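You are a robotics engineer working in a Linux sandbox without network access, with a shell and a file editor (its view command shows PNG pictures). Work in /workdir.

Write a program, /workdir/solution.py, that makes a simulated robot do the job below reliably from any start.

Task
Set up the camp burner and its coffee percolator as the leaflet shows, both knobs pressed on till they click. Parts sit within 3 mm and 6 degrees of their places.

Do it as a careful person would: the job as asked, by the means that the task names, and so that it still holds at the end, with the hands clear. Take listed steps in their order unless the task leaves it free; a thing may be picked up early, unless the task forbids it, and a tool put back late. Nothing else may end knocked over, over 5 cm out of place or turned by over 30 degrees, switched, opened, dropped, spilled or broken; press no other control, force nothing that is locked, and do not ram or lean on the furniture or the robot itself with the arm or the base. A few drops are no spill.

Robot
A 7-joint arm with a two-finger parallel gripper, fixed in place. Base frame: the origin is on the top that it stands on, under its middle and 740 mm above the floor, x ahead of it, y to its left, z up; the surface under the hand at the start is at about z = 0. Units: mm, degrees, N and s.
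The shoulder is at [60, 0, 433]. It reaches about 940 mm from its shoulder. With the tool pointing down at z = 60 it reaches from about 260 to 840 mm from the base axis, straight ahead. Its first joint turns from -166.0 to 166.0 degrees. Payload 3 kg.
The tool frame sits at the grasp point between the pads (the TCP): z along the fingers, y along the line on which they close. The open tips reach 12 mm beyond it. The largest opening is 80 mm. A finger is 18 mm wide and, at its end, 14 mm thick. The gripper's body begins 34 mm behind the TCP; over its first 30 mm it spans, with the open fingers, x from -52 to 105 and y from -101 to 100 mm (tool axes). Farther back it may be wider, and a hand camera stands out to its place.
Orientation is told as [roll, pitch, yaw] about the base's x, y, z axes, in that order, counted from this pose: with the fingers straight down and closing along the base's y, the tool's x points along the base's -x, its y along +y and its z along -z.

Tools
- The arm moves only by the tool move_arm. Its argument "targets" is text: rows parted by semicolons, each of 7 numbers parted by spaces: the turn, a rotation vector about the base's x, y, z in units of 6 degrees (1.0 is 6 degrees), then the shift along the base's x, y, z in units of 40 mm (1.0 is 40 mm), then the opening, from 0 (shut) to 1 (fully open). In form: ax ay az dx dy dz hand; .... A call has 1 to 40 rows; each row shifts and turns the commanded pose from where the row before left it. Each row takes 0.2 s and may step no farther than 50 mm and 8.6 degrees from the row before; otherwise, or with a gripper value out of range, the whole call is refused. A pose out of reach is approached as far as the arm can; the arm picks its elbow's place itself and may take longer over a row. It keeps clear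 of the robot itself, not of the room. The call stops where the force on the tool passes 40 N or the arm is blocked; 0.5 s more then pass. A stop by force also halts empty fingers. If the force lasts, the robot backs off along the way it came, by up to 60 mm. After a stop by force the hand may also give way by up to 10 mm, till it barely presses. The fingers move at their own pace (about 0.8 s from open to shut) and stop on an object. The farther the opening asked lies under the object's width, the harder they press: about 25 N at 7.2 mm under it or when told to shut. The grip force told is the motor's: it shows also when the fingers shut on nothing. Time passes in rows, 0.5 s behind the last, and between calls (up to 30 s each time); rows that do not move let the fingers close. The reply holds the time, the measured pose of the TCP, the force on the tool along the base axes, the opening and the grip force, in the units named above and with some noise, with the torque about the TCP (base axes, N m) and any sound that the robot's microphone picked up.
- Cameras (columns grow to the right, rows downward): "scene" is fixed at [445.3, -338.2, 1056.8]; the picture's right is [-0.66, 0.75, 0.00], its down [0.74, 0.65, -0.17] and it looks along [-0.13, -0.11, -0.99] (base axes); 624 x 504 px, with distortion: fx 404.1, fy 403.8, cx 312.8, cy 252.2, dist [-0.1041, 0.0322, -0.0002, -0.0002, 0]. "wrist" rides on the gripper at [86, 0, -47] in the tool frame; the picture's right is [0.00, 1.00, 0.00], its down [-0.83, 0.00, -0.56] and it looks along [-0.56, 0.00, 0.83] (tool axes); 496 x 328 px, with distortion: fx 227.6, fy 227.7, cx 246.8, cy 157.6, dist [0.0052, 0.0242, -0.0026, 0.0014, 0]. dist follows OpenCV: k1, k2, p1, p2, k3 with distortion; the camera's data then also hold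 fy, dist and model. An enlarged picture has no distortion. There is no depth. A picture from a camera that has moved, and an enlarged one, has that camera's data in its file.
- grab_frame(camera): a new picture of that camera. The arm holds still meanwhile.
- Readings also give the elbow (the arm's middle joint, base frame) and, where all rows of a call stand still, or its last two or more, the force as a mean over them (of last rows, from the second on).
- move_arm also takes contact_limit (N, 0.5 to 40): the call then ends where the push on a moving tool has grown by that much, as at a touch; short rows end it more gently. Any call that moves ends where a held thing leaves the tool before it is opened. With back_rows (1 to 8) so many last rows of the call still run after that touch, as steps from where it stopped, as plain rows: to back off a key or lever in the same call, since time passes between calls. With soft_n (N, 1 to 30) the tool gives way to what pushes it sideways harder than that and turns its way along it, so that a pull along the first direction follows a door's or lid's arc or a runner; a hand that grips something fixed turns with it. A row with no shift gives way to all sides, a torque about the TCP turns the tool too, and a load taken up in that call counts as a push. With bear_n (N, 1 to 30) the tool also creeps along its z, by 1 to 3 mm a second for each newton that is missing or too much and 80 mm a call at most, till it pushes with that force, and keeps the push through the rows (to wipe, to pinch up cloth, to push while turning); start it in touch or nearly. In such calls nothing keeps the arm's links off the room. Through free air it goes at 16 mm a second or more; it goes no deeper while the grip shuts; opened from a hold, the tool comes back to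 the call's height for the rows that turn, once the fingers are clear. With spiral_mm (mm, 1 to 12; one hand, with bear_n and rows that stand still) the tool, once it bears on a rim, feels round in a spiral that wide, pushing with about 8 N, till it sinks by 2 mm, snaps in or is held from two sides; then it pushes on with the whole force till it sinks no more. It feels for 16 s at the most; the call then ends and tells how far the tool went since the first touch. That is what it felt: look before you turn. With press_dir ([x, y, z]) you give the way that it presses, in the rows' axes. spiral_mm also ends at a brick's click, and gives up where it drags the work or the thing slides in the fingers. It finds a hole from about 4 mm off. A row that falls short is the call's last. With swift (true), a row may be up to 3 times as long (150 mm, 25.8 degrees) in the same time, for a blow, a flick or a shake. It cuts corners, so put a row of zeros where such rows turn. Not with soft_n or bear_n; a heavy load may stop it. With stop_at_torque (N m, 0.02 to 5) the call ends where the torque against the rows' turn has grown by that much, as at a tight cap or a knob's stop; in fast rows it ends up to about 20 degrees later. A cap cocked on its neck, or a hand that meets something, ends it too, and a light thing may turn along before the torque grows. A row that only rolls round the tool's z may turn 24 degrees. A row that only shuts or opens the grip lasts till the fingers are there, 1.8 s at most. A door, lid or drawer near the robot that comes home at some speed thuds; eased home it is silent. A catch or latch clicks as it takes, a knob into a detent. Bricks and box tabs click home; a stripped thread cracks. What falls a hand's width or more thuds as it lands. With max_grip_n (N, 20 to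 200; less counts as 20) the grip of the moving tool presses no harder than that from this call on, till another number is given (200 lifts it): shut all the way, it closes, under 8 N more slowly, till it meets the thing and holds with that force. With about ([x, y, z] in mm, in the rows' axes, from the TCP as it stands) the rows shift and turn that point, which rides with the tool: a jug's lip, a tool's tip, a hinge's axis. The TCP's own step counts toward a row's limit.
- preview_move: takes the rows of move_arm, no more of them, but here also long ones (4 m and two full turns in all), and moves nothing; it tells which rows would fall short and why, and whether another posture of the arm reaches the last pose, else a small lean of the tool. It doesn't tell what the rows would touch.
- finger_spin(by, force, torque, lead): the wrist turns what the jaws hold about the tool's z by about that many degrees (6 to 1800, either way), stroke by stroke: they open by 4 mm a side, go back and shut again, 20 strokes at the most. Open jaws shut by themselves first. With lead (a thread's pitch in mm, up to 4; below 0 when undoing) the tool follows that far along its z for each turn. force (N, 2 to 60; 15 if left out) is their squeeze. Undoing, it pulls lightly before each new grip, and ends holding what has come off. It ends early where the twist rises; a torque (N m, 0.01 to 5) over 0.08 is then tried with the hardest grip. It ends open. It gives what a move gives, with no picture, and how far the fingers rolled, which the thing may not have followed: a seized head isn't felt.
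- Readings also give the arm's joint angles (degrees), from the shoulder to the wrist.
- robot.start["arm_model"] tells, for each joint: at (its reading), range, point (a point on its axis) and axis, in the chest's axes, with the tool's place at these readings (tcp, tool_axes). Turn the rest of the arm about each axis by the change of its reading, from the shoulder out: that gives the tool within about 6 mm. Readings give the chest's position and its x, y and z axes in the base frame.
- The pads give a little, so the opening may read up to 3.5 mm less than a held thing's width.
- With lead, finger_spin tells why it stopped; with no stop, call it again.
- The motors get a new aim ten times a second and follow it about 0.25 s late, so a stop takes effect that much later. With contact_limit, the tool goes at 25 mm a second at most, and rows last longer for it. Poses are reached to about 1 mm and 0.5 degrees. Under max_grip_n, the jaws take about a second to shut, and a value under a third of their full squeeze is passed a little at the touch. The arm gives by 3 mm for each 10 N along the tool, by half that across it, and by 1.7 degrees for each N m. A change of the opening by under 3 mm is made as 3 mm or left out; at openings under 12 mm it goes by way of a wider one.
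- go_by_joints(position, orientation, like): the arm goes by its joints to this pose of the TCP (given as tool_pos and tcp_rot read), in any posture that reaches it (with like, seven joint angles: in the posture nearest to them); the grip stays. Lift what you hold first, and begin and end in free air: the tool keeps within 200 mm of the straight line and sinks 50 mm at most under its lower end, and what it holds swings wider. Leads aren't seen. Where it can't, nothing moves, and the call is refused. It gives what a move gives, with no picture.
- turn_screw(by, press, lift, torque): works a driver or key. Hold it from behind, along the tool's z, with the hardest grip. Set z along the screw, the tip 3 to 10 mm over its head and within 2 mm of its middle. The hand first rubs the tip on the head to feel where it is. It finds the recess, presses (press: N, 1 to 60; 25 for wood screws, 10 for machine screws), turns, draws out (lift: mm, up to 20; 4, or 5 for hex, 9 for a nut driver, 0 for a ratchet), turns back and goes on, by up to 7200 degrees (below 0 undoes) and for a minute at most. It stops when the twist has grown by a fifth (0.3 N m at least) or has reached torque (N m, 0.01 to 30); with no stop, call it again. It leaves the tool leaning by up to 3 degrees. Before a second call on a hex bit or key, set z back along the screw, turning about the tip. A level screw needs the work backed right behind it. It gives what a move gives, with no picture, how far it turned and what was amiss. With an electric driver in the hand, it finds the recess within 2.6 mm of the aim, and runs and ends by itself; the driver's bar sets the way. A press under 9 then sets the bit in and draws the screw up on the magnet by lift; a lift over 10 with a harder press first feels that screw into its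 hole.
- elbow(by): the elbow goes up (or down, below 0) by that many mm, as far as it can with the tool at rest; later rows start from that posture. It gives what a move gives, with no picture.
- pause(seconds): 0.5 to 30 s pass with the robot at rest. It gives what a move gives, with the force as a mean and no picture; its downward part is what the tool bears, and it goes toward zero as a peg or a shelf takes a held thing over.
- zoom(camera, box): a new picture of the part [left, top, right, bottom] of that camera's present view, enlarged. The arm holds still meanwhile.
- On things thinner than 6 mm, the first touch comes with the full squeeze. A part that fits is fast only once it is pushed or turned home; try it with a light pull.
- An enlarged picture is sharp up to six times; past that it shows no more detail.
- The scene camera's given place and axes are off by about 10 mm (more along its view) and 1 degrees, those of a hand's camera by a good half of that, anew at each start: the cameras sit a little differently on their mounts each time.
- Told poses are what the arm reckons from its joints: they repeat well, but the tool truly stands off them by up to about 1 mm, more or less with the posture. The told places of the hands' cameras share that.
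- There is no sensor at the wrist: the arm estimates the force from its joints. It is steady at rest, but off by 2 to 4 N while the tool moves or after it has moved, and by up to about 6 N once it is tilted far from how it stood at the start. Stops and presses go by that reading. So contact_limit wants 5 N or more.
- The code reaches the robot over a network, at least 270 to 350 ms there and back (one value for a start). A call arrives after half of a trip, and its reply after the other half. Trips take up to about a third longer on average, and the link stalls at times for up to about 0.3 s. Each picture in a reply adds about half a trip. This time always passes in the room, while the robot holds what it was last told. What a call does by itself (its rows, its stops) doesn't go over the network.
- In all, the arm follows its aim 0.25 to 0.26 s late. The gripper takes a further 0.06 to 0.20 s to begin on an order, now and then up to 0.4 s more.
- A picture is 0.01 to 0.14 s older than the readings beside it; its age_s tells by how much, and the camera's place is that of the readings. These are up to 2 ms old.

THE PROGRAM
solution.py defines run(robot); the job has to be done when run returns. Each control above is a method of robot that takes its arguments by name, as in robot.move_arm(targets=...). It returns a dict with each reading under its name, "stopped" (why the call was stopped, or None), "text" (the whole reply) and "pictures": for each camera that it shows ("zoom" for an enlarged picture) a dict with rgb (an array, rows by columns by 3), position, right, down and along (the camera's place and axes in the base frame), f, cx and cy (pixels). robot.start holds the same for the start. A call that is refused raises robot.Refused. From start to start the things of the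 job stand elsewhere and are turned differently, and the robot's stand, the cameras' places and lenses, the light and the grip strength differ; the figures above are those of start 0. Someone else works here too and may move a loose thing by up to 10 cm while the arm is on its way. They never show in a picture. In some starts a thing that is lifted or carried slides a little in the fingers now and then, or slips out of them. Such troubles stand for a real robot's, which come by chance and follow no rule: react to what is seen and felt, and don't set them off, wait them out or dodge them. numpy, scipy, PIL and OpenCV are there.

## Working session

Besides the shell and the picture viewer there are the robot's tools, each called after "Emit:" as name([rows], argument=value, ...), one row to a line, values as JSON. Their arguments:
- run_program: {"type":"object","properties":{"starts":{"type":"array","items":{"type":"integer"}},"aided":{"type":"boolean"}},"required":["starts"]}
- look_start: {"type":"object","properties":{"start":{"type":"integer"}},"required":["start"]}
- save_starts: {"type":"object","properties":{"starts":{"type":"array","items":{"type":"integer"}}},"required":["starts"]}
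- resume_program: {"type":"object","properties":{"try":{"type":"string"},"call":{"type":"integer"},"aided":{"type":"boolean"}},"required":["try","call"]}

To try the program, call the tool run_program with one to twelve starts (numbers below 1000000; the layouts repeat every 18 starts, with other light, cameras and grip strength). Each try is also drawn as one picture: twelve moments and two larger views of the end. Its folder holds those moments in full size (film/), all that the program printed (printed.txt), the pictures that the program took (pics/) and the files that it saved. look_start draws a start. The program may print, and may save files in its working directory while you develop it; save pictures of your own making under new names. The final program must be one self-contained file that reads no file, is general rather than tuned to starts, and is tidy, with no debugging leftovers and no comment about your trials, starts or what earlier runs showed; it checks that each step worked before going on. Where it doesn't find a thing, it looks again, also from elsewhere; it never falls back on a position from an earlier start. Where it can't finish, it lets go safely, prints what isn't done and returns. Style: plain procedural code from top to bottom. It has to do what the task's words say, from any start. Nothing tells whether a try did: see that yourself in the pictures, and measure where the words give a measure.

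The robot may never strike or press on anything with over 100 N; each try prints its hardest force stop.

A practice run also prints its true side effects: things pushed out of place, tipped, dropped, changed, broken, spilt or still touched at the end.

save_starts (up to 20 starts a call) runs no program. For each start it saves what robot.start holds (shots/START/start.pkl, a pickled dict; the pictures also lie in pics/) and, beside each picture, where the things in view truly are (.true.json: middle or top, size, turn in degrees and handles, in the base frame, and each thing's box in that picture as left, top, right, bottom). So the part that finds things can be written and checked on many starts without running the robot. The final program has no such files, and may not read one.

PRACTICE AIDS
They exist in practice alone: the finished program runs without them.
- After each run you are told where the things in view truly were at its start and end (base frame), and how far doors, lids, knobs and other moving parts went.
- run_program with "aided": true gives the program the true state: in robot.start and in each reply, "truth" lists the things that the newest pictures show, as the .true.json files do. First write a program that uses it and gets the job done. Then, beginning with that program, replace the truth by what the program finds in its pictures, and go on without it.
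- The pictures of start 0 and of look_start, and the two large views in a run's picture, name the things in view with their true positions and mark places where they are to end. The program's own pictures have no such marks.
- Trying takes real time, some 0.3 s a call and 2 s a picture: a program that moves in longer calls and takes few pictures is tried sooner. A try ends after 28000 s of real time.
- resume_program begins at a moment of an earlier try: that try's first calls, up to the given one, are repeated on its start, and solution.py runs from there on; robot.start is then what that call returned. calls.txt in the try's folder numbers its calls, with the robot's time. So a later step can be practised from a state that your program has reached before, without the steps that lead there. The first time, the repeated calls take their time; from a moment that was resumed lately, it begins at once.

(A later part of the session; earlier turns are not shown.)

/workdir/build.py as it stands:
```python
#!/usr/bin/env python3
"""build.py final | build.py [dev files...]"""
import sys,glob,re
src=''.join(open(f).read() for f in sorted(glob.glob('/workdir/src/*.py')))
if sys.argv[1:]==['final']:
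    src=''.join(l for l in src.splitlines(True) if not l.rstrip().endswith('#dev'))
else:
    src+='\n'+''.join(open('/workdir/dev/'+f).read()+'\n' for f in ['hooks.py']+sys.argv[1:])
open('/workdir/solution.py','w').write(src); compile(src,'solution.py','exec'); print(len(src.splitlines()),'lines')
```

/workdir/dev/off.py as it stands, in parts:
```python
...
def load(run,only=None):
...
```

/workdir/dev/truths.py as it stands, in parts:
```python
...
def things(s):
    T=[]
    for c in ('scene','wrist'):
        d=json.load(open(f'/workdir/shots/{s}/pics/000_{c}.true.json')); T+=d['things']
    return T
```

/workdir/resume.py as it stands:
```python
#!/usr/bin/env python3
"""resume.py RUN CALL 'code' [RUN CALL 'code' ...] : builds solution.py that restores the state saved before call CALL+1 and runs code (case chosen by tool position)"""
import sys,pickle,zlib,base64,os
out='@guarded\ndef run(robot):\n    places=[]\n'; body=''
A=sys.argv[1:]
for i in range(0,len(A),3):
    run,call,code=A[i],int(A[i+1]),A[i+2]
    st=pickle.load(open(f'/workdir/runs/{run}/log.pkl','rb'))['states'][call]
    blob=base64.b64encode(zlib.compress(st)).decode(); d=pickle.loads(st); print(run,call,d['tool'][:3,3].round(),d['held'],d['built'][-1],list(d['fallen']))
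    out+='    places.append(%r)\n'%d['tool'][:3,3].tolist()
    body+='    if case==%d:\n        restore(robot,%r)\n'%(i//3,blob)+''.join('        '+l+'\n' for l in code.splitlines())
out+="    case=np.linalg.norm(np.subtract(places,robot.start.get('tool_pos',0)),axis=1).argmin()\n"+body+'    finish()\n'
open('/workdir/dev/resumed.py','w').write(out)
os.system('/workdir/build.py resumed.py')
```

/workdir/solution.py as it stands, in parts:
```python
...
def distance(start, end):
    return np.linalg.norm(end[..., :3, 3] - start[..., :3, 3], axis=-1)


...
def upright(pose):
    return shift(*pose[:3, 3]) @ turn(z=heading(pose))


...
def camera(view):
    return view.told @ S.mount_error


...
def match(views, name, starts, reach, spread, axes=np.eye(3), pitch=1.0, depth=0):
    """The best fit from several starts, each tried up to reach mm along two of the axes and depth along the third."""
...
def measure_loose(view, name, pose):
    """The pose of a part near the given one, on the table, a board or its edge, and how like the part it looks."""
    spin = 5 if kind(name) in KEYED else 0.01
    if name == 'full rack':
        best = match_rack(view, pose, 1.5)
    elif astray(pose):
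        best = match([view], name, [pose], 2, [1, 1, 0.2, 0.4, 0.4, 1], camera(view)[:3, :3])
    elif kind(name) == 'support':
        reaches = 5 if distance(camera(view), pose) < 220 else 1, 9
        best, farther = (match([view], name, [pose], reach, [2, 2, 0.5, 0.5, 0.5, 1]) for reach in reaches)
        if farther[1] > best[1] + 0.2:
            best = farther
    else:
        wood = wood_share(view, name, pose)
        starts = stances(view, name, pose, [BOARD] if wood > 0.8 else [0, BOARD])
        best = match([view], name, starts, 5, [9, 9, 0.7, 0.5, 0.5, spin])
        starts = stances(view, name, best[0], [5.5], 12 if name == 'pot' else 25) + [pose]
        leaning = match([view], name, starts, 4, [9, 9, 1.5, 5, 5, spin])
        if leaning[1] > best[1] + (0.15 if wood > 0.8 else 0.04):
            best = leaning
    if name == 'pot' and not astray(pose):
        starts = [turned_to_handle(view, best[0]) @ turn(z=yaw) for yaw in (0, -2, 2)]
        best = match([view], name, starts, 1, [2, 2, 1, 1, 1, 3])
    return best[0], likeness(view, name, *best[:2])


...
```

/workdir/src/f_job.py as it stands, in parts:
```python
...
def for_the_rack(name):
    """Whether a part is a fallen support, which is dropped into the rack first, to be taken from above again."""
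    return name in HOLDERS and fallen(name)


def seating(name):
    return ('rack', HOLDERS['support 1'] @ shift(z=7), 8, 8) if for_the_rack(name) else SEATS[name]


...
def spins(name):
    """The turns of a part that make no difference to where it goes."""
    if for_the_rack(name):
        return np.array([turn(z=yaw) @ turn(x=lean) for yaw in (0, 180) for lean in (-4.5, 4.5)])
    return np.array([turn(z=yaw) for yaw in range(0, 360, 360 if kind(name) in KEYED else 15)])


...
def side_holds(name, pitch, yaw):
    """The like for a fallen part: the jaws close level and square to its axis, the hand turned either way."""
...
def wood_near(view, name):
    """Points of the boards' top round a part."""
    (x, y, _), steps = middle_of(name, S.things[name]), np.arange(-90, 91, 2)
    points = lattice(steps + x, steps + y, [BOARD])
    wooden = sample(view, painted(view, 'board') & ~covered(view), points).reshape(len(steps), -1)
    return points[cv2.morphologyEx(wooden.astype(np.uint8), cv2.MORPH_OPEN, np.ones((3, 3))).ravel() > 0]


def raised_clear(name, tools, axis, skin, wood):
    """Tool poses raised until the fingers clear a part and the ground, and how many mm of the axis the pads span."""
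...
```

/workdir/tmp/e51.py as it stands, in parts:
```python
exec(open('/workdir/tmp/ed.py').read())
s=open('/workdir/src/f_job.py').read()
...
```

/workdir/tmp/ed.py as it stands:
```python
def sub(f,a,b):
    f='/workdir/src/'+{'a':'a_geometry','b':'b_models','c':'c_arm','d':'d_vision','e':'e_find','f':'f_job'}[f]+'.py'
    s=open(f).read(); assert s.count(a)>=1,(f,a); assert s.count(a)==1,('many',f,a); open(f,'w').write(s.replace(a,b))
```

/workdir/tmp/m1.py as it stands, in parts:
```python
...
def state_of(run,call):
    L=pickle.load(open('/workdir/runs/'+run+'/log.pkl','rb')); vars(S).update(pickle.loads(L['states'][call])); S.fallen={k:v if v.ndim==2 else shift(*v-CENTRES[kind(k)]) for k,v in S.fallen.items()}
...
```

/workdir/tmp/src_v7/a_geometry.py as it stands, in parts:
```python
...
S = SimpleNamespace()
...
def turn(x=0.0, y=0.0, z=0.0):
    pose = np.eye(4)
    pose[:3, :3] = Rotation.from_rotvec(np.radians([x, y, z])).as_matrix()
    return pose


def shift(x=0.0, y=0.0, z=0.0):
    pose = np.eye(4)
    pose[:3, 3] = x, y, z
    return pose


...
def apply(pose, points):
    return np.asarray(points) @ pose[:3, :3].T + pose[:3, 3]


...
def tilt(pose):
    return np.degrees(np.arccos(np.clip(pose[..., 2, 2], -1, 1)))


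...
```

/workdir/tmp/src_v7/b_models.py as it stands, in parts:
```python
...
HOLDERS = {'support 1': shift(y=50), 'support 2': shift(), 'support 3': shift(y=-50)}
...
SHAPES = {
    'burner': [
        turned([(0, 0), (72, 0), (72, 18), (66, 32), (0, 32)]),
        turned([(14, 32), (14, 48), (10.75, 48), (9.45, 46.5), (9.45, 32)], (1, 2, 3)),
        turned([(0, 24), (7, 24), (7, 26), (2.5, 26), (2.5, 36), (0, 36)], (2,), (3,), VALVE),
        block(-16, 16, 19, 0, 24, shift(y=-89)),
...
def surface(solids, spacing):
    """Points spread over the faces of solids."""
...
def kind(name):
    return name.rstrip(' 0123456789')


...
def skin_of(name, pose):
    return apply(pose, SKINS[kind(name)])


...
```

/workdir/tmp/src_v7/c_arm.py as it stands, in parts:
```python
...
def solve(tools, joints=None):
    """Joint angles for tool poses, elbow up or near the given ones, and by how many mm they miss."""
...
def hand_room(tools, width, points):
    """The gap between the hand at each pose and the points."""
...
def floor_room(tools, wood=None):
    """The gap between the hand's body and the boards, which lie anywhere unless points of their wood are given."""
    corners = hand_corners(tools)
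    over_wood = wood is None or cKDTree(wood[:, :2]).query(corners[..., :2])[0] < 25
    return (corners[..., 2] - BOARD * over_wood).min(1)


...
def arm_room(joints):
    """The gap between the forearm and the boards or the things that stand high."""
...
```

View /workdir/tmp/m.png

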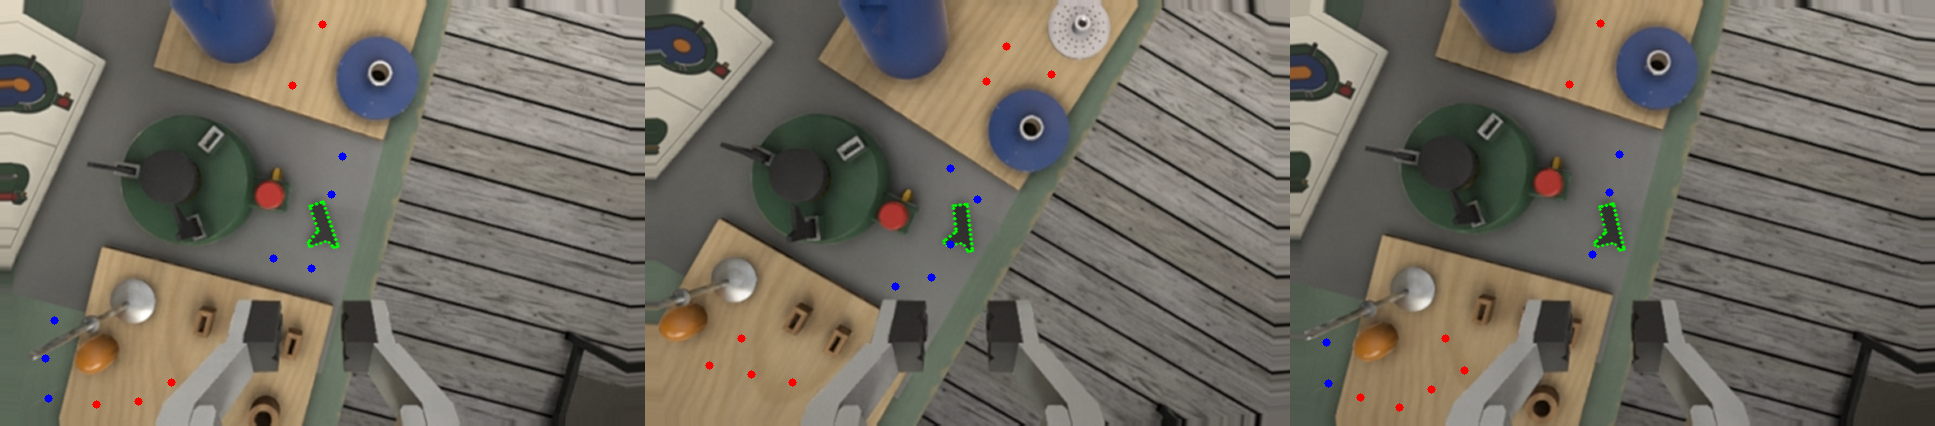

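```bash
cd /workdir; cat > tmp/x13.py <<'E'
exec(open('/workdir/tmp/m1.py').read())
name='support 3'
for run,call,pic in (('056_start3',589,205),):
    view=[v for v in load(run,only=range(pic-6,pic+1)) if v.wide][-1]; state_of(run,call)
    wood=wood_near(view,name); pose=S.things[name]; fine=apply(pose, surface(SHAPES[kind(name)], 2.5))
    for style in ((40,0),(48,0)):
        t0,axis=side_holds(name,*style); tools,spans=raised_clear(name,t0,axis,fine,wood); hold=np.linalg.inv(pose)@tools[1]
        print(style,hold[:3,3].round(1))
        for h,H in HOLDERS.items():
            T=S.things['rack']@H@shift(z=7)@spins(name)@hold; j,m=solve(T); ju,mu=solve(shift(z=38)@T)
            for i,t in enumerate(T): print(' ',h,i,t[:3,3].round(),'tilt %.0f miss %.0f %.0f floor %.0f arm %.0f'%(tilt(t),m[i],mu[i],floor_room(t[None])[0],arm_room(j[i:i+1])[0]),{k:round(float(hand_room(t[None],22,skin_of(k,S.things[k]))[0]),1) for k in S.things if hand_room(t[None],22,skin_of(k,S.things[k]))[0]<8},np.degrees(j[i]).round())
print(np.degrees(S.limits).round().T)
E
python3 tmp/x13.py
```

```text
(40, 0) [ 0.  13.4 27.6]
  support 1 0 [ 162. -637.   42.] tilt 126 miss 0 0 floor -24 arm 49 {'support 2': 6.0, 'rack': 5.6, 'pump stem': 0.0} [-117.   68.   30.   89.   37.   45. -133.]
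  support 1 1 [ 167. -637.   44.] tilt 135 miss 0 0 floor -5 arm 66 {'support 2': 0.0, 'rack': 6.0, 'pump stem': 0.0} [-113.   64.   27.   93.   34.   39. -127.]
  support 1 2 [ 194. -637.   41.] tilt 126 miss 39 36 floor -24 arm 84 {'rack': 0.0} [-38.  82. -42.  71.  -3.  65. 116.]
  support 1 3 [ 189. -637.   44.] tilt 135 miss 28 27 floor -6 arm 110 {'rack': 0.0} [-40.  75. -38.  79.  -3.  57. 116.]
  support 2 0 [ 212. -637.   41.] tilt 126 miss 0 0 floor -24 arm 45 {'burner': 0.4, 'support 2': 0.0, 'rack': 5.6, 'pump stem': 0.0} [-114.   69.   32.   90.   38.   41. -131.]
  support 2 1 [ 217. -637.   44.] tilt 135 miss 0 0 floor -5 arm 59 {'support 2': 0.0, 'rack': 6.0, 'pump stem': 0.0} [-109.   65.   29.   93.   34.   35. -125.]
  support 2 2 [ 244. -637.   41.] tilt 126 miss 48 43 floor -24 arm 87 {'rack': 5.6} [-39.  84. -40.  60.  -4.  73. 116.]
  support 2 3 [ 239. -637.   44.] tilt 135 miss 35 33 floor -6 arm 112 {'rack': 6.0} [-39.  78. -37.  70.  -1.  63. 116.]
  support 3 0 [ 262. -637.   41.] tilt 126 miss 0 0 floor -24 arm 47 {'support 2': 0.5, 'rack': 0.0, 'pump stem': 0.0} [-111.   70.   34.   89.   38.   37. -129.]
  support 3 1 [ 267. -637.   44.] tilt 135 miss 0 0 floor -5 arm 63 {'rack': 0.0} [-106.   66.   31.   92.   34.   32. -122.]
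  support 3 2 [ 294. -637.   41.] tilt 126 miss 61 53 floor -24 arm 91 {'rack': 5.6} [-44.  90. -34.  41.  -8.  85. 116.]
  support 3 3 [ 289. -637.   44.] tilt 135 miss 46 41 floor -6 arm 114 {'rack': 6.0} [-40.  81. -36.  59.  -1.  71. 116.]
(48, 0) [ 0.  13.1 27.9]
  support 1 0 [ 163. -637.   42.] tilt 134 miss 0 0 floor -9 arm 65 {'support 2': 2.2, 'rack': 6.8, 'pump stem': 0.0} [-113.   64.   28.   92.   34.   40. -128.]
  support 1 1 [ 167. -637.   44.] tilt 143 miss 0 0 floor 10 arm 72 {'support 2': 0.0, 'rack': 6.8, 'pump stem': 0.0} [-108.   61.   24.   95.   30.   34. -121.]
  support 1 2 [ 193. -637.   42.] tilt 134 miss 29 28 floor -9 arm 105 {'rack': 0.0} [-40.  76. -38.  77.  -2.  58. 116.]
  support 1 3 [ 189. -637.   44.] tilt 143 miss 20 19 floor 10 arm 129 {'rack': 6.1} [-45.  69. -33.  84.  -3.  50. 116.]
  support 2 0 [ 213. -637.   42.] tilt 134 miss 0 0 floor -9 arm 57 {'burner': 6.4, 'support 2': 0.0, 'rack': 6.8, 'pump stem': 0.0} [-110.   65.   30.   92.   35.   36. -126.]
  support 2 1 [ 217. -637.   44.] tilt 143 miss 0 0 floor 10 arm 67 {'support 2': 0.0, 'rack': 6.8, 'pump stem': 0.0} [-105.   62.   26.   95.   30.   31. -118.]
  support 2 2 [ 243. -637.   42.] tilt 134 miss 37 35 floor -9 arm 108 {'rack': 6.8} [-39.  79. -38.  69.  -1.  65. 116.]
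  support 2 3 [ 239. -637.   44.] tilt 143 miss 26 25 floor 10 arm 130 {'rack': 6.8} [-42.  72. -33.  77.  -0.  56. 116.]
  support 3 0 [ 263. -637.   42.] tilt 134 miss 0 0 floor -9 arm 60 {'rack': 0.0, 'pump stem': 6.8} [-107.   67.   31.   91.   35.   33. -123.]
  support 3 1 [ 267. -637.   44.] tilt 143 miss 0 0 floor 10 arm 68 {'rack': 6.1} [-101.   63.   27.   93.   30.   29. -115.]
  support 3 2 [ 293. -637.   42.] tilt 134 miss 49 44 floor -9 arm 111 {'rack': 6.8} [-40.  83. -36.  56.  -1.  73. 116.]
  support 3 3 [ 289. -637.   44.] tilt 143 miss 34 32 floor 10 arm 132 {'rack': 6.8} [-40.  76. -33.  68.   2.  62. 116.]
[[-164.  -99. -164.    6. -164.  -33. -209.]
 [ 164.   99.  164.  174.  164.  179.  119.]]
```

```bash
cd /workdir; python3 - <<'E'
exec(open('/workdir/tmp/ed.py').read())
sub('f',"return ('rack', HOLDERS['support 1'] @ shift(z=7), 8, 8)","return ('rack', shift(z=7), 8, 8)")
sub('f','''    """The turns of a part that make no difference to where it goes."""
    if for_the_rack(name):
        return np.array([turn(z=yaw) @ turn(x=lean) for yaw in (0, 180) for lean in (-4.5, 4.5)])
''','''    """The poses on its seat that are as good as one another for a part; in the rack, any empty holder will do."""
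    if for_the_rack(name):
        return np.array([holder @ turn(z=yaw) @ turn(x=lean) for owner, holder in HOLDERS.items() if owner <= name
                         for yaw in (0, 180) for lean in (-4.5, 4.5)])
''')
E
python3 resume.py 056_start3 539 "note('RESULT',install('support 3'))" 054_start11 482 "note('RESULT',install('support 3'))" 054_start5 353 "note('RESULT',install('support 1'))"  054_start7 351 "note('RESULT',install('support 1'))" 054_start1 600 "note('RESULT',install('support 3'))" 054_start2 745 "note('RESULT',install('support 3'))" 2>&1 | tail -3; ls runs/056_start3; python3 -c "
import pickle; L=pickle.load(open('/workdir/runs/056_start3/log.pkl','rb')); print(min(L['states']),max(L['states']))"; sed -n '462,468p' runs/056_start3/calls.txt | cut -c1-80
```

```text
054_start7 351 [557. -48. 215.] None burner cap []
054_start1 600 [329.  66. 201.] None support 2 []
054_start2 745 [ 212. -206.  200.] None support 2 []
calls.txt
film
film.png
log.pkl
log.txt
pics
printed.txt
solution.py
464 873
462 1424.8 s move_arm
463 1425.3 s zoom
464 1456.9 s move_arm
465 1458.3 s move_arm
466 1460.5 s move_arm
467 1460.9 s grab_frame
468 1461.6 s zoom
```

Emit:
resume_program(try="056_start3", call=539, aided=true)

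```text
start 3: the program ran to its end; ended at 2713 s after 235 calls; force stops 0; side effects: none; picture: runs/057_start3/film.png
truly, at the start (base frame, mm): camp burner middle [142.0, -489.0, 24.0], turned 95.0 degrees; burner head middle [269.0, -722.0, 23.0], turned 90.0 degrees; burner cap middle [139.0, -809.0, 16.0], turned 72.0 degrees; pot support middle [278.0, -645.0, 35.0], turned 90.0 degrees; pot support middle [228.0, -645.0, 35.0], turned 90.0 degrees; pot support middle [178.0, -645.0, 35.0], turned 90.0 degrees; coffee pot middle [116.0, -297.0, 68.0], turned 118.0 degrees; pump stem middle [93.0, -638.0, 68.0], turned 90.0 degrees; coffee basket middle [187.0, -163.0, 27.0], turned 88.0 degrees; spreader plate middle [283.0, -199.0, 14.0], turned 88.0 degrees; pot lid middle [292.0, -329.0, 19.0], turned 124.0 degrees; gas knob middle [228.0, -806.0, 16.0], turned 59.0 degrees; lid knob middle [73.0, -701.0, 21.0], turned 134.0 degrees; percolator leaflet middle [-139.0, -576.0, 133.0], turned 80.0 degrees; coffee pot board middle [188.0, -255.0, 4.0], turned 88.0 degrees; burner board middle [178.0, -703.0, 12.0], turned 90.0 degrees
truly, at the end (base frame, mm): camp burner middle [142.0, -489.0, 24.0], turned 95.0 degrees; burner head middle [125.0, -491.0, 48.0], turned -18.0 degrees; burner cap middle [125.0, -491.0, 63.0], turned 114.0 degrees; pot support middle [143.0, -451.0, 61.0], turned 65.0 degrees; pot support middle [149.0, -527.0, 61.0], turned -55.0 degrees; pot support middle [82.0, -495.0, 61.0], turned -175.0 degrees; coffee pot middle [116.0, -297.0, 68.0], turned 118.0 degrees; pump stem middle [62.0, -580.0, 18.0], turned -26.0 degrees; coffee basket middle [187.0, -163.0, 27.0], turned 88.0 degrees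; spreader plate middle [283.0, -199.0, 14.0], turned 88.0 degrees; pot lid middle [292.0, -329.0, 19.0], turned 124.0 degrees; gas knob middle [214.0, -483.0, 34.0], turned -26.0 degrees; lid knob middle [73.0, -701.0, 21.0], turned 134.0 degrees; coffee pot board middle [188.0, -255.0, 4.0], turned 88.0 degrees; burner board middle [178.0, -702.0, 12.0], turned 90.0 degrees; percolator leaflet middle [-139.0, -576.0, 133.0], turned 80.0 degrees
```

Emit:
resume_program(try="054_start11", call=482, aided=true)

```text
start 11: the program ran to its end; ended at 2736 s after 325 calls; force stops 0; side effects: none; picture: runs/058_start11/film.png
truly, at the start (base frame, mm): camp burner middle [150.0, -481.0, 24.0], turned 93.0 degrees; burner head middle [74.0, -640.0, 21.0], turned 128.0 degrees; burner cap middle [46.0, -743.0, 16.0], turned 61.0 degrees; pot support middle [255.0, -640.0, 35.0], turned 98.0 degrees; pot support middle [205.0, -646.0, 35.0], turned 98.0 degrees; pot support middle [155.0, -653.0, 35.0], turned 98.0 degrees; coffee pot middle [100.0, -293.0, 68.0], turned 120.0 degrees; pump stem middle [158.0, -777.0, 68.0], turned 98.0 degrees; coffee basket middle [165.0, -156.0, 27.0], turned 90.0 degrees; spreader plate middle [272.0, -120.0, 14.0], turned 101.0 degrees; pot lid middle [245.0, -308.0, 19.0], turned 90.0 degrees; gas knob middle [288.0, -652.0, 16.0], turned -89.0 degrees; lid knob middle [223.0, -781.0, 21.0], turned 88.0 degrees; percolator leaflet middle [-139.0, -364.0, 133.0], turned 90.0 degrees
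truly, at the end (base frame, mm): camp burner middle [150.0, -481.0, 24.0], turned 93.0 degrees; burner head middle [132.0, -481.0, 48.0], turned 101.0 degrees; burner cap middle [132.0, -480.0, 63.0], turned 174.0 degrees; pot support middle [152.0, -443.0, 61.0], turned 63.0 degrees; pot support middle [155.0, -518.0, 61.0], turned -58.0 degrees; pot support middle [89.0, -483.0, 61.0], turned -177.0 degrees; coffee pot middle [100.0, -293.0, 68.0], turned 120.0 degrees; pump stem middle [160.0, -776.0, 68.0], turned 96.0 degrees; coffee basket middle [165.0, -156.0, 27.0], turned 90.0 degrees; spreader plate middle [272.0, -120.0, 14.0], turned 101.0 degrees; pot lid middle [245.0, -308.0, 19.0], turned 90.0 degrees; gas knob middle [222.0, -477.0, 34.0], turned -81.0 degrees; lid knob middle [225.0, -781.0, 21.0], turned 87.0 degrees; coffee pot board middle [170.0, -248.0, 4.0], turned 90.0 degrees; percolator leaflet middle [-139.0, -364.0, 133.0], turned 90.0 degrees; burner board middle [165.0, -709.0, 12.0], turned 97.0 degrees
```

Emit:
resume_program(try="054_start5", call=353, aided=true)

```text
start 5: the program ran to its end; ended at 3394 s after 438 calls; force stops 0; side effects: none; picture: runs/059_start5/film.png
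truly, at the start (base frame, mm): camp burner middle [214.0, -485.0, 24.0], turned 84.0 degrees; burner head middle [353.0, -752.0, 21.0], turned 133.0 degrees; burner cap middle [76.0, -818.0, 13.0], turned 15.0 degrees; pot support middle [320.0, -650.0, 35.0], turned 90.0 degrees; pot support middle [270.0, -650.0, 35.0], turned 90.0 degrees; pot support middle [220.0, -650.0, 35.0], turned 90.0 degrees; coffee pot middle [136.0, -338.0, 68.0], turned -179.0 degrees; pump stem middle [200.0, -737.0, 68.0], turned 58.0 degrees; coffee basket middle [281.0, -84.0, 23.0], turned -65.0 degrees; spreader plate middle [370.0, -195.0, 11.0], turned 7.0 degrees; pot lid middle [338.0, -316.0, 19.0], turned 173.0 degrees; gas knob middle [282.0, -600.0, 16.0], turned 98.0 degrees; lid knob middle [164.0, -661.0, 21.0], turned 32.0 degrees; coffee pot board middle [220.0, -248.0, 4.0], turned 90.0 degrees
truly, at the end (base frame, mm): camp burner middle [214.0, -485.0, 24.0], turned 84.0 degrees; burner head middle [196.0, -483.0, 48.0], turned 36.0 degrees; burner cap middle [196.0, -483.0, 63.0], turned -100.0 degrees; pot support middle [323.0, -650.0, 35.0], turned 89.0 degrees; pot support middle [273.0, -649.0, 35.0], turned 89.0 degrees; pot support middle [153.0, -479.0, 61.0], turned 174.0 degrees; coffee pot middle [41.0, -339.0, 64.0], turned -178.0 degrees; pump stem middle [232.0, -724.0, 68.0], turned 133.0 degrees; coffee basket middle [281.0, -84.0, 23.0], turned -65.0 degrees; spreader plate middle [370.0, -195.0, 11.0], turned 7.0 degrees; pot lid middle [338.0, -316.0, 19.0], turned 173.0 degrees; gas knob middle [285.0, -493.0, 34.0], turned 2.0 degrees; lid knob middle [166.0, -660.0, 21.0], turned 32.0 degrees; percolator leaflet middle [-96.0, -596.0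, 133.0], turned 99.0 degrees; burner board middle [222.0, -707.0, 12.0], turned 90.0 degrees; coffee pot board middle [220.0, -248.0, 4.0], turned 90.0 degrees
```

```bash
cd /workdir; for r in 057_start3 058_start11 059_start5; do echo == $r; ./lg $r | grep -v -E "^\S+ c\S+ p\S+ (look|target|LOSE)" | cut -c1-130 | head -30; done
```

```text
== 057_start3
1785 c546 p189 hold support 3 cost 20.7 (15, 0, 0) of 11 lean 90
1808 c556 p190 put down support 3 [268. -438. 2.] 18.87444558068648 lean 90 low 0
1903 c577 p197 located support 3 .86 [278. -464. 6.] err [.2 -.5 .5] tilt 90/90 yaw -0
1937 c584 p201 blocker pump stem
1964 c597 p204 put down pump stem [3. -743. 0] .8333333395018202 lean 0 low 0
1966 c598 p204 < move_arm [59.5, -695.2, 172.9] [-.8, -.7, -.9] .0 row 6: the held thing left the tool
1966 c598 p204 LOST pump stem
2021 c612 p210 located pump stem .00 [-117. -638. 20.] err [-194.9 -51.7 11.6] tilt 171/104 WRONG
2050 c621 p213 located pump stem .15 [59. -695. 68.] err [-17.7 -119.1 34.6] tilt 120/104 WRONG
2050 c621 p213 located pump stem .04 [87. -695. 68.] err [18.1 -135.6 35.7] tilt 163/104 WRONG
2050 c621 p213 located pump stem .19 [79. -675. 68.] err [-.9 -86.2 47.9] tilt 113/104 WRONG
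2050 c621 p213 located pump stem .23 [59. -667. 68.] err [-11.4 -79.7 34.4] tilt 114/104 WRONG
2050 c621 p213 located pump stem .25 [40. -675. 68.] err [-20.2 -81.2 61.8] tilt 117/104 WRONG
2050 c621 p213 located pump stem .23 [31. -695. 68.] err [-24.1 -110.7 64.7] tilt 116/104 WRONG
2050 c621 p213 located pump stem .08 [40. -715. 68.] err [-7.9 -119.5 61.8] tilt 3/104 WRONG
2050 c621 p213 located pump stem .17 [59. -723. 68.] err [-12.2 -158.7 43.3] tilt 109/104 WRONG
2050 c621 p213 located pump stem .10 [79. -715. 68.] err [.9 -150.9 63.9] tilt 108/104 WRONG
2178 c639 p221 located pump stem .00 [122. -590. 21.] err [51.8 -6.8 -.5] tilt 17/104 WRONG
2213 c648 p224 located pump stem .53 [62. -579. 19.] err [.3 .2 .8] tilt 103/104
2237 c656 p228 hold support 3 cost 8.2 (48, 0, 1) of 1 lean 5
2250 c663 p229 down [2.1 .3 .3 0 -.1 .1]
2268 c672 p230 sunk [1.6 -.9 7.6 .3 -.1 .2] [-.9 -.6 2.3] 14.9 False
2279 c679 p231 sunk [-.5 -.2 -3. -.1 .4 .1] [-1.1 .4 .6] 14.9 False
2369 c698 p239 located support 3 .27 [378. -614. 7.] err [100.9 47.7 -31.2] tilt 74/5 yaw -103 WRONG
2414 c707 p242 located support 3 .14 [382. -664. 7.] err [107.1 -6.9 -10.1] tilt 63/5 yaw -14 WRONG
2459 c716 p245 located support 3 .00 [382. -563. 7.] err [99.6 85.9 -36.] tilt 73/5 yaw -90 WRONG
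2560 c731 p252 located support 3 .31 [380. -616. 21.] err [116.7 49.3 -17.9] tilt 90/5 yaw 115 WRONG
2604 c740 p255 located support 3 .00 [404. -615. 7.] err [131.8 43.6 -34.7] tilt 2/5 yaw 90 WRONG
2647 c749 p258 located support 3 .69 [278. -644. 35.] err [.2 .3 .5] tilt 5/5 yaw 1
2711 c773 p264 RESULT True
== 058_start11
1685 c495 p165 PUSH support 3 [1. .3 0] [185. -556. 21.] True
1784 c517 p172 located support 3 .80 [219. -553. 8.] err [0 .8 .3] tilt 90/90 yaw -0
1820 c524 p176 PUSH support 3 [1. .3 0] [222. -544. 20.] True
1920 c546 p183 located support 3 .84 [257. -543. 8.] err [.1 .7 .2] tilt 90/90 yaw 1
1955 c553 p187 hold support 3 cost 24.1 (0, 0, 0) of 3 lean 90
1974 c563 p188 put down support 3 [256. -491. 2.] 18.897388641339322 lean 90 low 0
2071 c585 p195 located support 3 .82 [281. -502. 7.] err [.3 -.1 .1] tilt 90/90 yaw -0
2102 c592 p199 hold support 3 cost 9.3 (48, 0, 1) of 1 lean 5
2116 c600 p200 down [1.6 -.2 .3 -.1 0 -.1]
2127 c605 p201 in hand support 3 q .40 .80 [-.1 -.2 -.3 -.2 -.2 .2] [-3.3 .3 1.8 -.7 -5.4 .6] err [-1.2 .5 -1.1] tilt 5/5 yaw -1
2134 c609 p201 sunk [.9 -.3 6.7 0 -.1 .2] [.6 -2.3 0] 14.4 False
2144 c616 p202 sunk [.3 .1 4.2 .1 .5 .2] [1.4 -1. -.5] 14.4 False
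2155 c623 p203 sunk [1. -.6 5.4 .1 -.1 -.3] [1.8 -2.2 1.7] 14.4 False
2166 c630 p204 sunk [.5 .4 7.6 -.2 .2 -.2] [.9 -2.3 .7] 14.4 False
2176 c637 p205 sunk [.9 -.2 7.2 -.1 .2 -.2] [-.1 -2. .7] 14.4 False
2186 c644 p206 sunk [1. -.2 7.6 .1 .1 .3] [.5 -3. 1.1] 14.4 False
2189 c645 p206 put down support 3 [256. -492. 6.] inf lean 90 low 4
2192 c646 p206 < move_arm [247.1, -552.4, 70.4] [.4, -2.2, -.4] .0 row 11: the held thing left the tool
2192 c646 p206 LOST support 3
2268 c661 p213 located support 3 .79 [323. -549. 5.] err [.6 .1 .2] tilt 90/90 yaw 0
2300 c668 p217 hold support 3 cost 21.2 (-12, 180, 0) of 15 lean 90
2324 c678 p218 put down support 3 [124. -695. 10.] 19.46403642593475 lean 90 low 8
2421 c700 p225 located support 3 .76 [95. -695. 7.] err [.3 .1 -.3] tilt 90/90 yaw -0
2452 c707 p229 hold support 3 cost 8.8 (48, 0, 1) of 1 lean 5
2485 c723 p231 sunk [-1.2 -.1 -3. .2 -.2 .1] [-.1 .1 -.1] 14.8 False
2570 c742 p239 located support 3 .00 [58. -603. 7.] err [-112.6 23.9 -48.3] tilt 92/5 yaw 118 WRONG
2617 c751 p242 located support 3 .61 [157. -637. 33.] err [.8 .3 .2] tilt 5/5 yaw 0
2683 c768 p246 in hand support 3 q .54 .61 [.1 0 .1 0 -.1 0] [12.9 .1 7.3 0 16. .1] err [.3 .6 14.1] tilt 0/2 yaw -0 WRONG
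2690 c773 p247 sunk [-.1 -.1 14.1 .1 .1 -.1] [.5 -.5 .8] 3.1 False
2693 c776 p248 in hand support 3 q .49 .57 [0 .1 .1 -.1 -.1 0] [14. .1 5.7 0 16.4 .2] err [.8 1.4 13.9] tilt 1/2 yaw -0 WRONG
== 059_start5
1104 c366 p126 PUSH support 1 [1. .3 0] [234. -568. 19.] True
1209 c388 p133 located support 1 .56 [265. -569. 6.] err [1.2 1.1 -1.3] tilt 90/90 yaw 2
1245 c395 p137 PUSH support 1 [1. .3 0] [273. -557. 19.] True
1352 c417 p144 located support 1 .56 [303. -560. 7.] err [1. .8 -2.] tilt 90/90 yaw 2
1388 c424 p148 PUSH support 1 [1. .3 0] [313. -552. 17.] True
1493 c446 p155 located support 1 .56 [341. -550. 7.] err [1.1 .5 -1.9] tilt 90/90 yaw 1
1530 c453 p159 hold support 1 cost 23.9 (0, 0, 0) of 2 lean 90
1548 c461 p160 down [.2 .8 -1.8 .3 -.2 .1]
1551 c463 p160 put down support 1 [337. -459. 2.] 18.906399866815686 lean 89 low 0
1650 c485 p167 located support 1 .64 [358. -477. 7.] err [.8 -.7 .1] tilt 90/90 yaw -0
1686 c493 p171 blocker pump stem
1715 c506 p174 put down pump stem [232. -723. 8.] .8333333338843778 lean 0 low 8
1743 c520 p178 hold support 1 cost 8.1 (48, 0, 1) of 2 lean 5
1756 c527 p179 down [1.9 -.1 -.5 .3 -.1 -.1]
1778 c536 p180 sunk [.3 -1. 6.4 0 0 .1] [-2.4 -2.5 3.7] 14.8 False
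1881 c562 p189 located support 1 .00 [429. -618. 7.] err [105.7 36.8 -33.] tilt 47/0 yaw 89 WRONG
1926 c571 p192 located support 1 .00 [429. -666. 7.] err [130.3 -25.2 -40.3] tilt 53/0 yaw 89 WRONG
1972 c580 p195 located support 1 .44 [224. -653. 33.] err [1.8 -.1 -1.] tilt 4/5 yaw 1
2144 c601 p206 located support 1 .00 [-4. -547. 7.] err [-240.4 108. -46.6] tilt 90/5 yaw -26 WRONG
2248 c616 p213 located support 1 .28 [439. -655. 6.] err [96.2 -1.1 -14.7] tilt 162/0 yaw -156 WRONG
2352 c631 p220 located support 1 .00 [429. -565. 7.] err [129.8 90.4 -38.] tilt 52/0 yaw 90 WRONG
2459 c646 p227 located support 1 .00 [112. -595. 3.] err [-122.4 52.6 -44.5] tilt 23/5 yaw 90 WRONG
2510 c655 p230 located support 1 .00 [122. -581. 9.] err [-108.6 56.7 -39.2] tilt 1/5 yaw -91 WRONG
2623 c670 p237 located support 1 .00 [160. -586. 1.] err [-77.1 56.2 -48.] tilt 97/5 yaw -90 WRONG
2732 c685 p244 located support 1 .08 [150. -589. 9.] err [-67.2 60.5 -12.5] tilt 176/5 yaw -3 WRONG
2782 c694 p247 located support 1 .00 [327. -584. 7.] err [-1. 60.4 -38.7] tilt 2/0 yaw 89 WRONG
2936 c714 p257 located support 1 .00 [427. -324. 7.] err [125.9 349.1 -32.5] tilt 89/0 yaw 117 WRONG
2979 c723 p260 located support 1 .33 [454. -264. 22.] err [138. 394. -18.3] tilt 162/0 yaw -101 WRONG
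3153 c744 p271 located support 1 .00 [-16. -474. 1.] err [-249.6 159.2 -40.] tilt 95/5 yaw -37 WRONG
3323 c766 p282 located support 1 .47 [225. -661. 21.] err [2.1 .4 -1.] tilt 5/5 yaw -1
```

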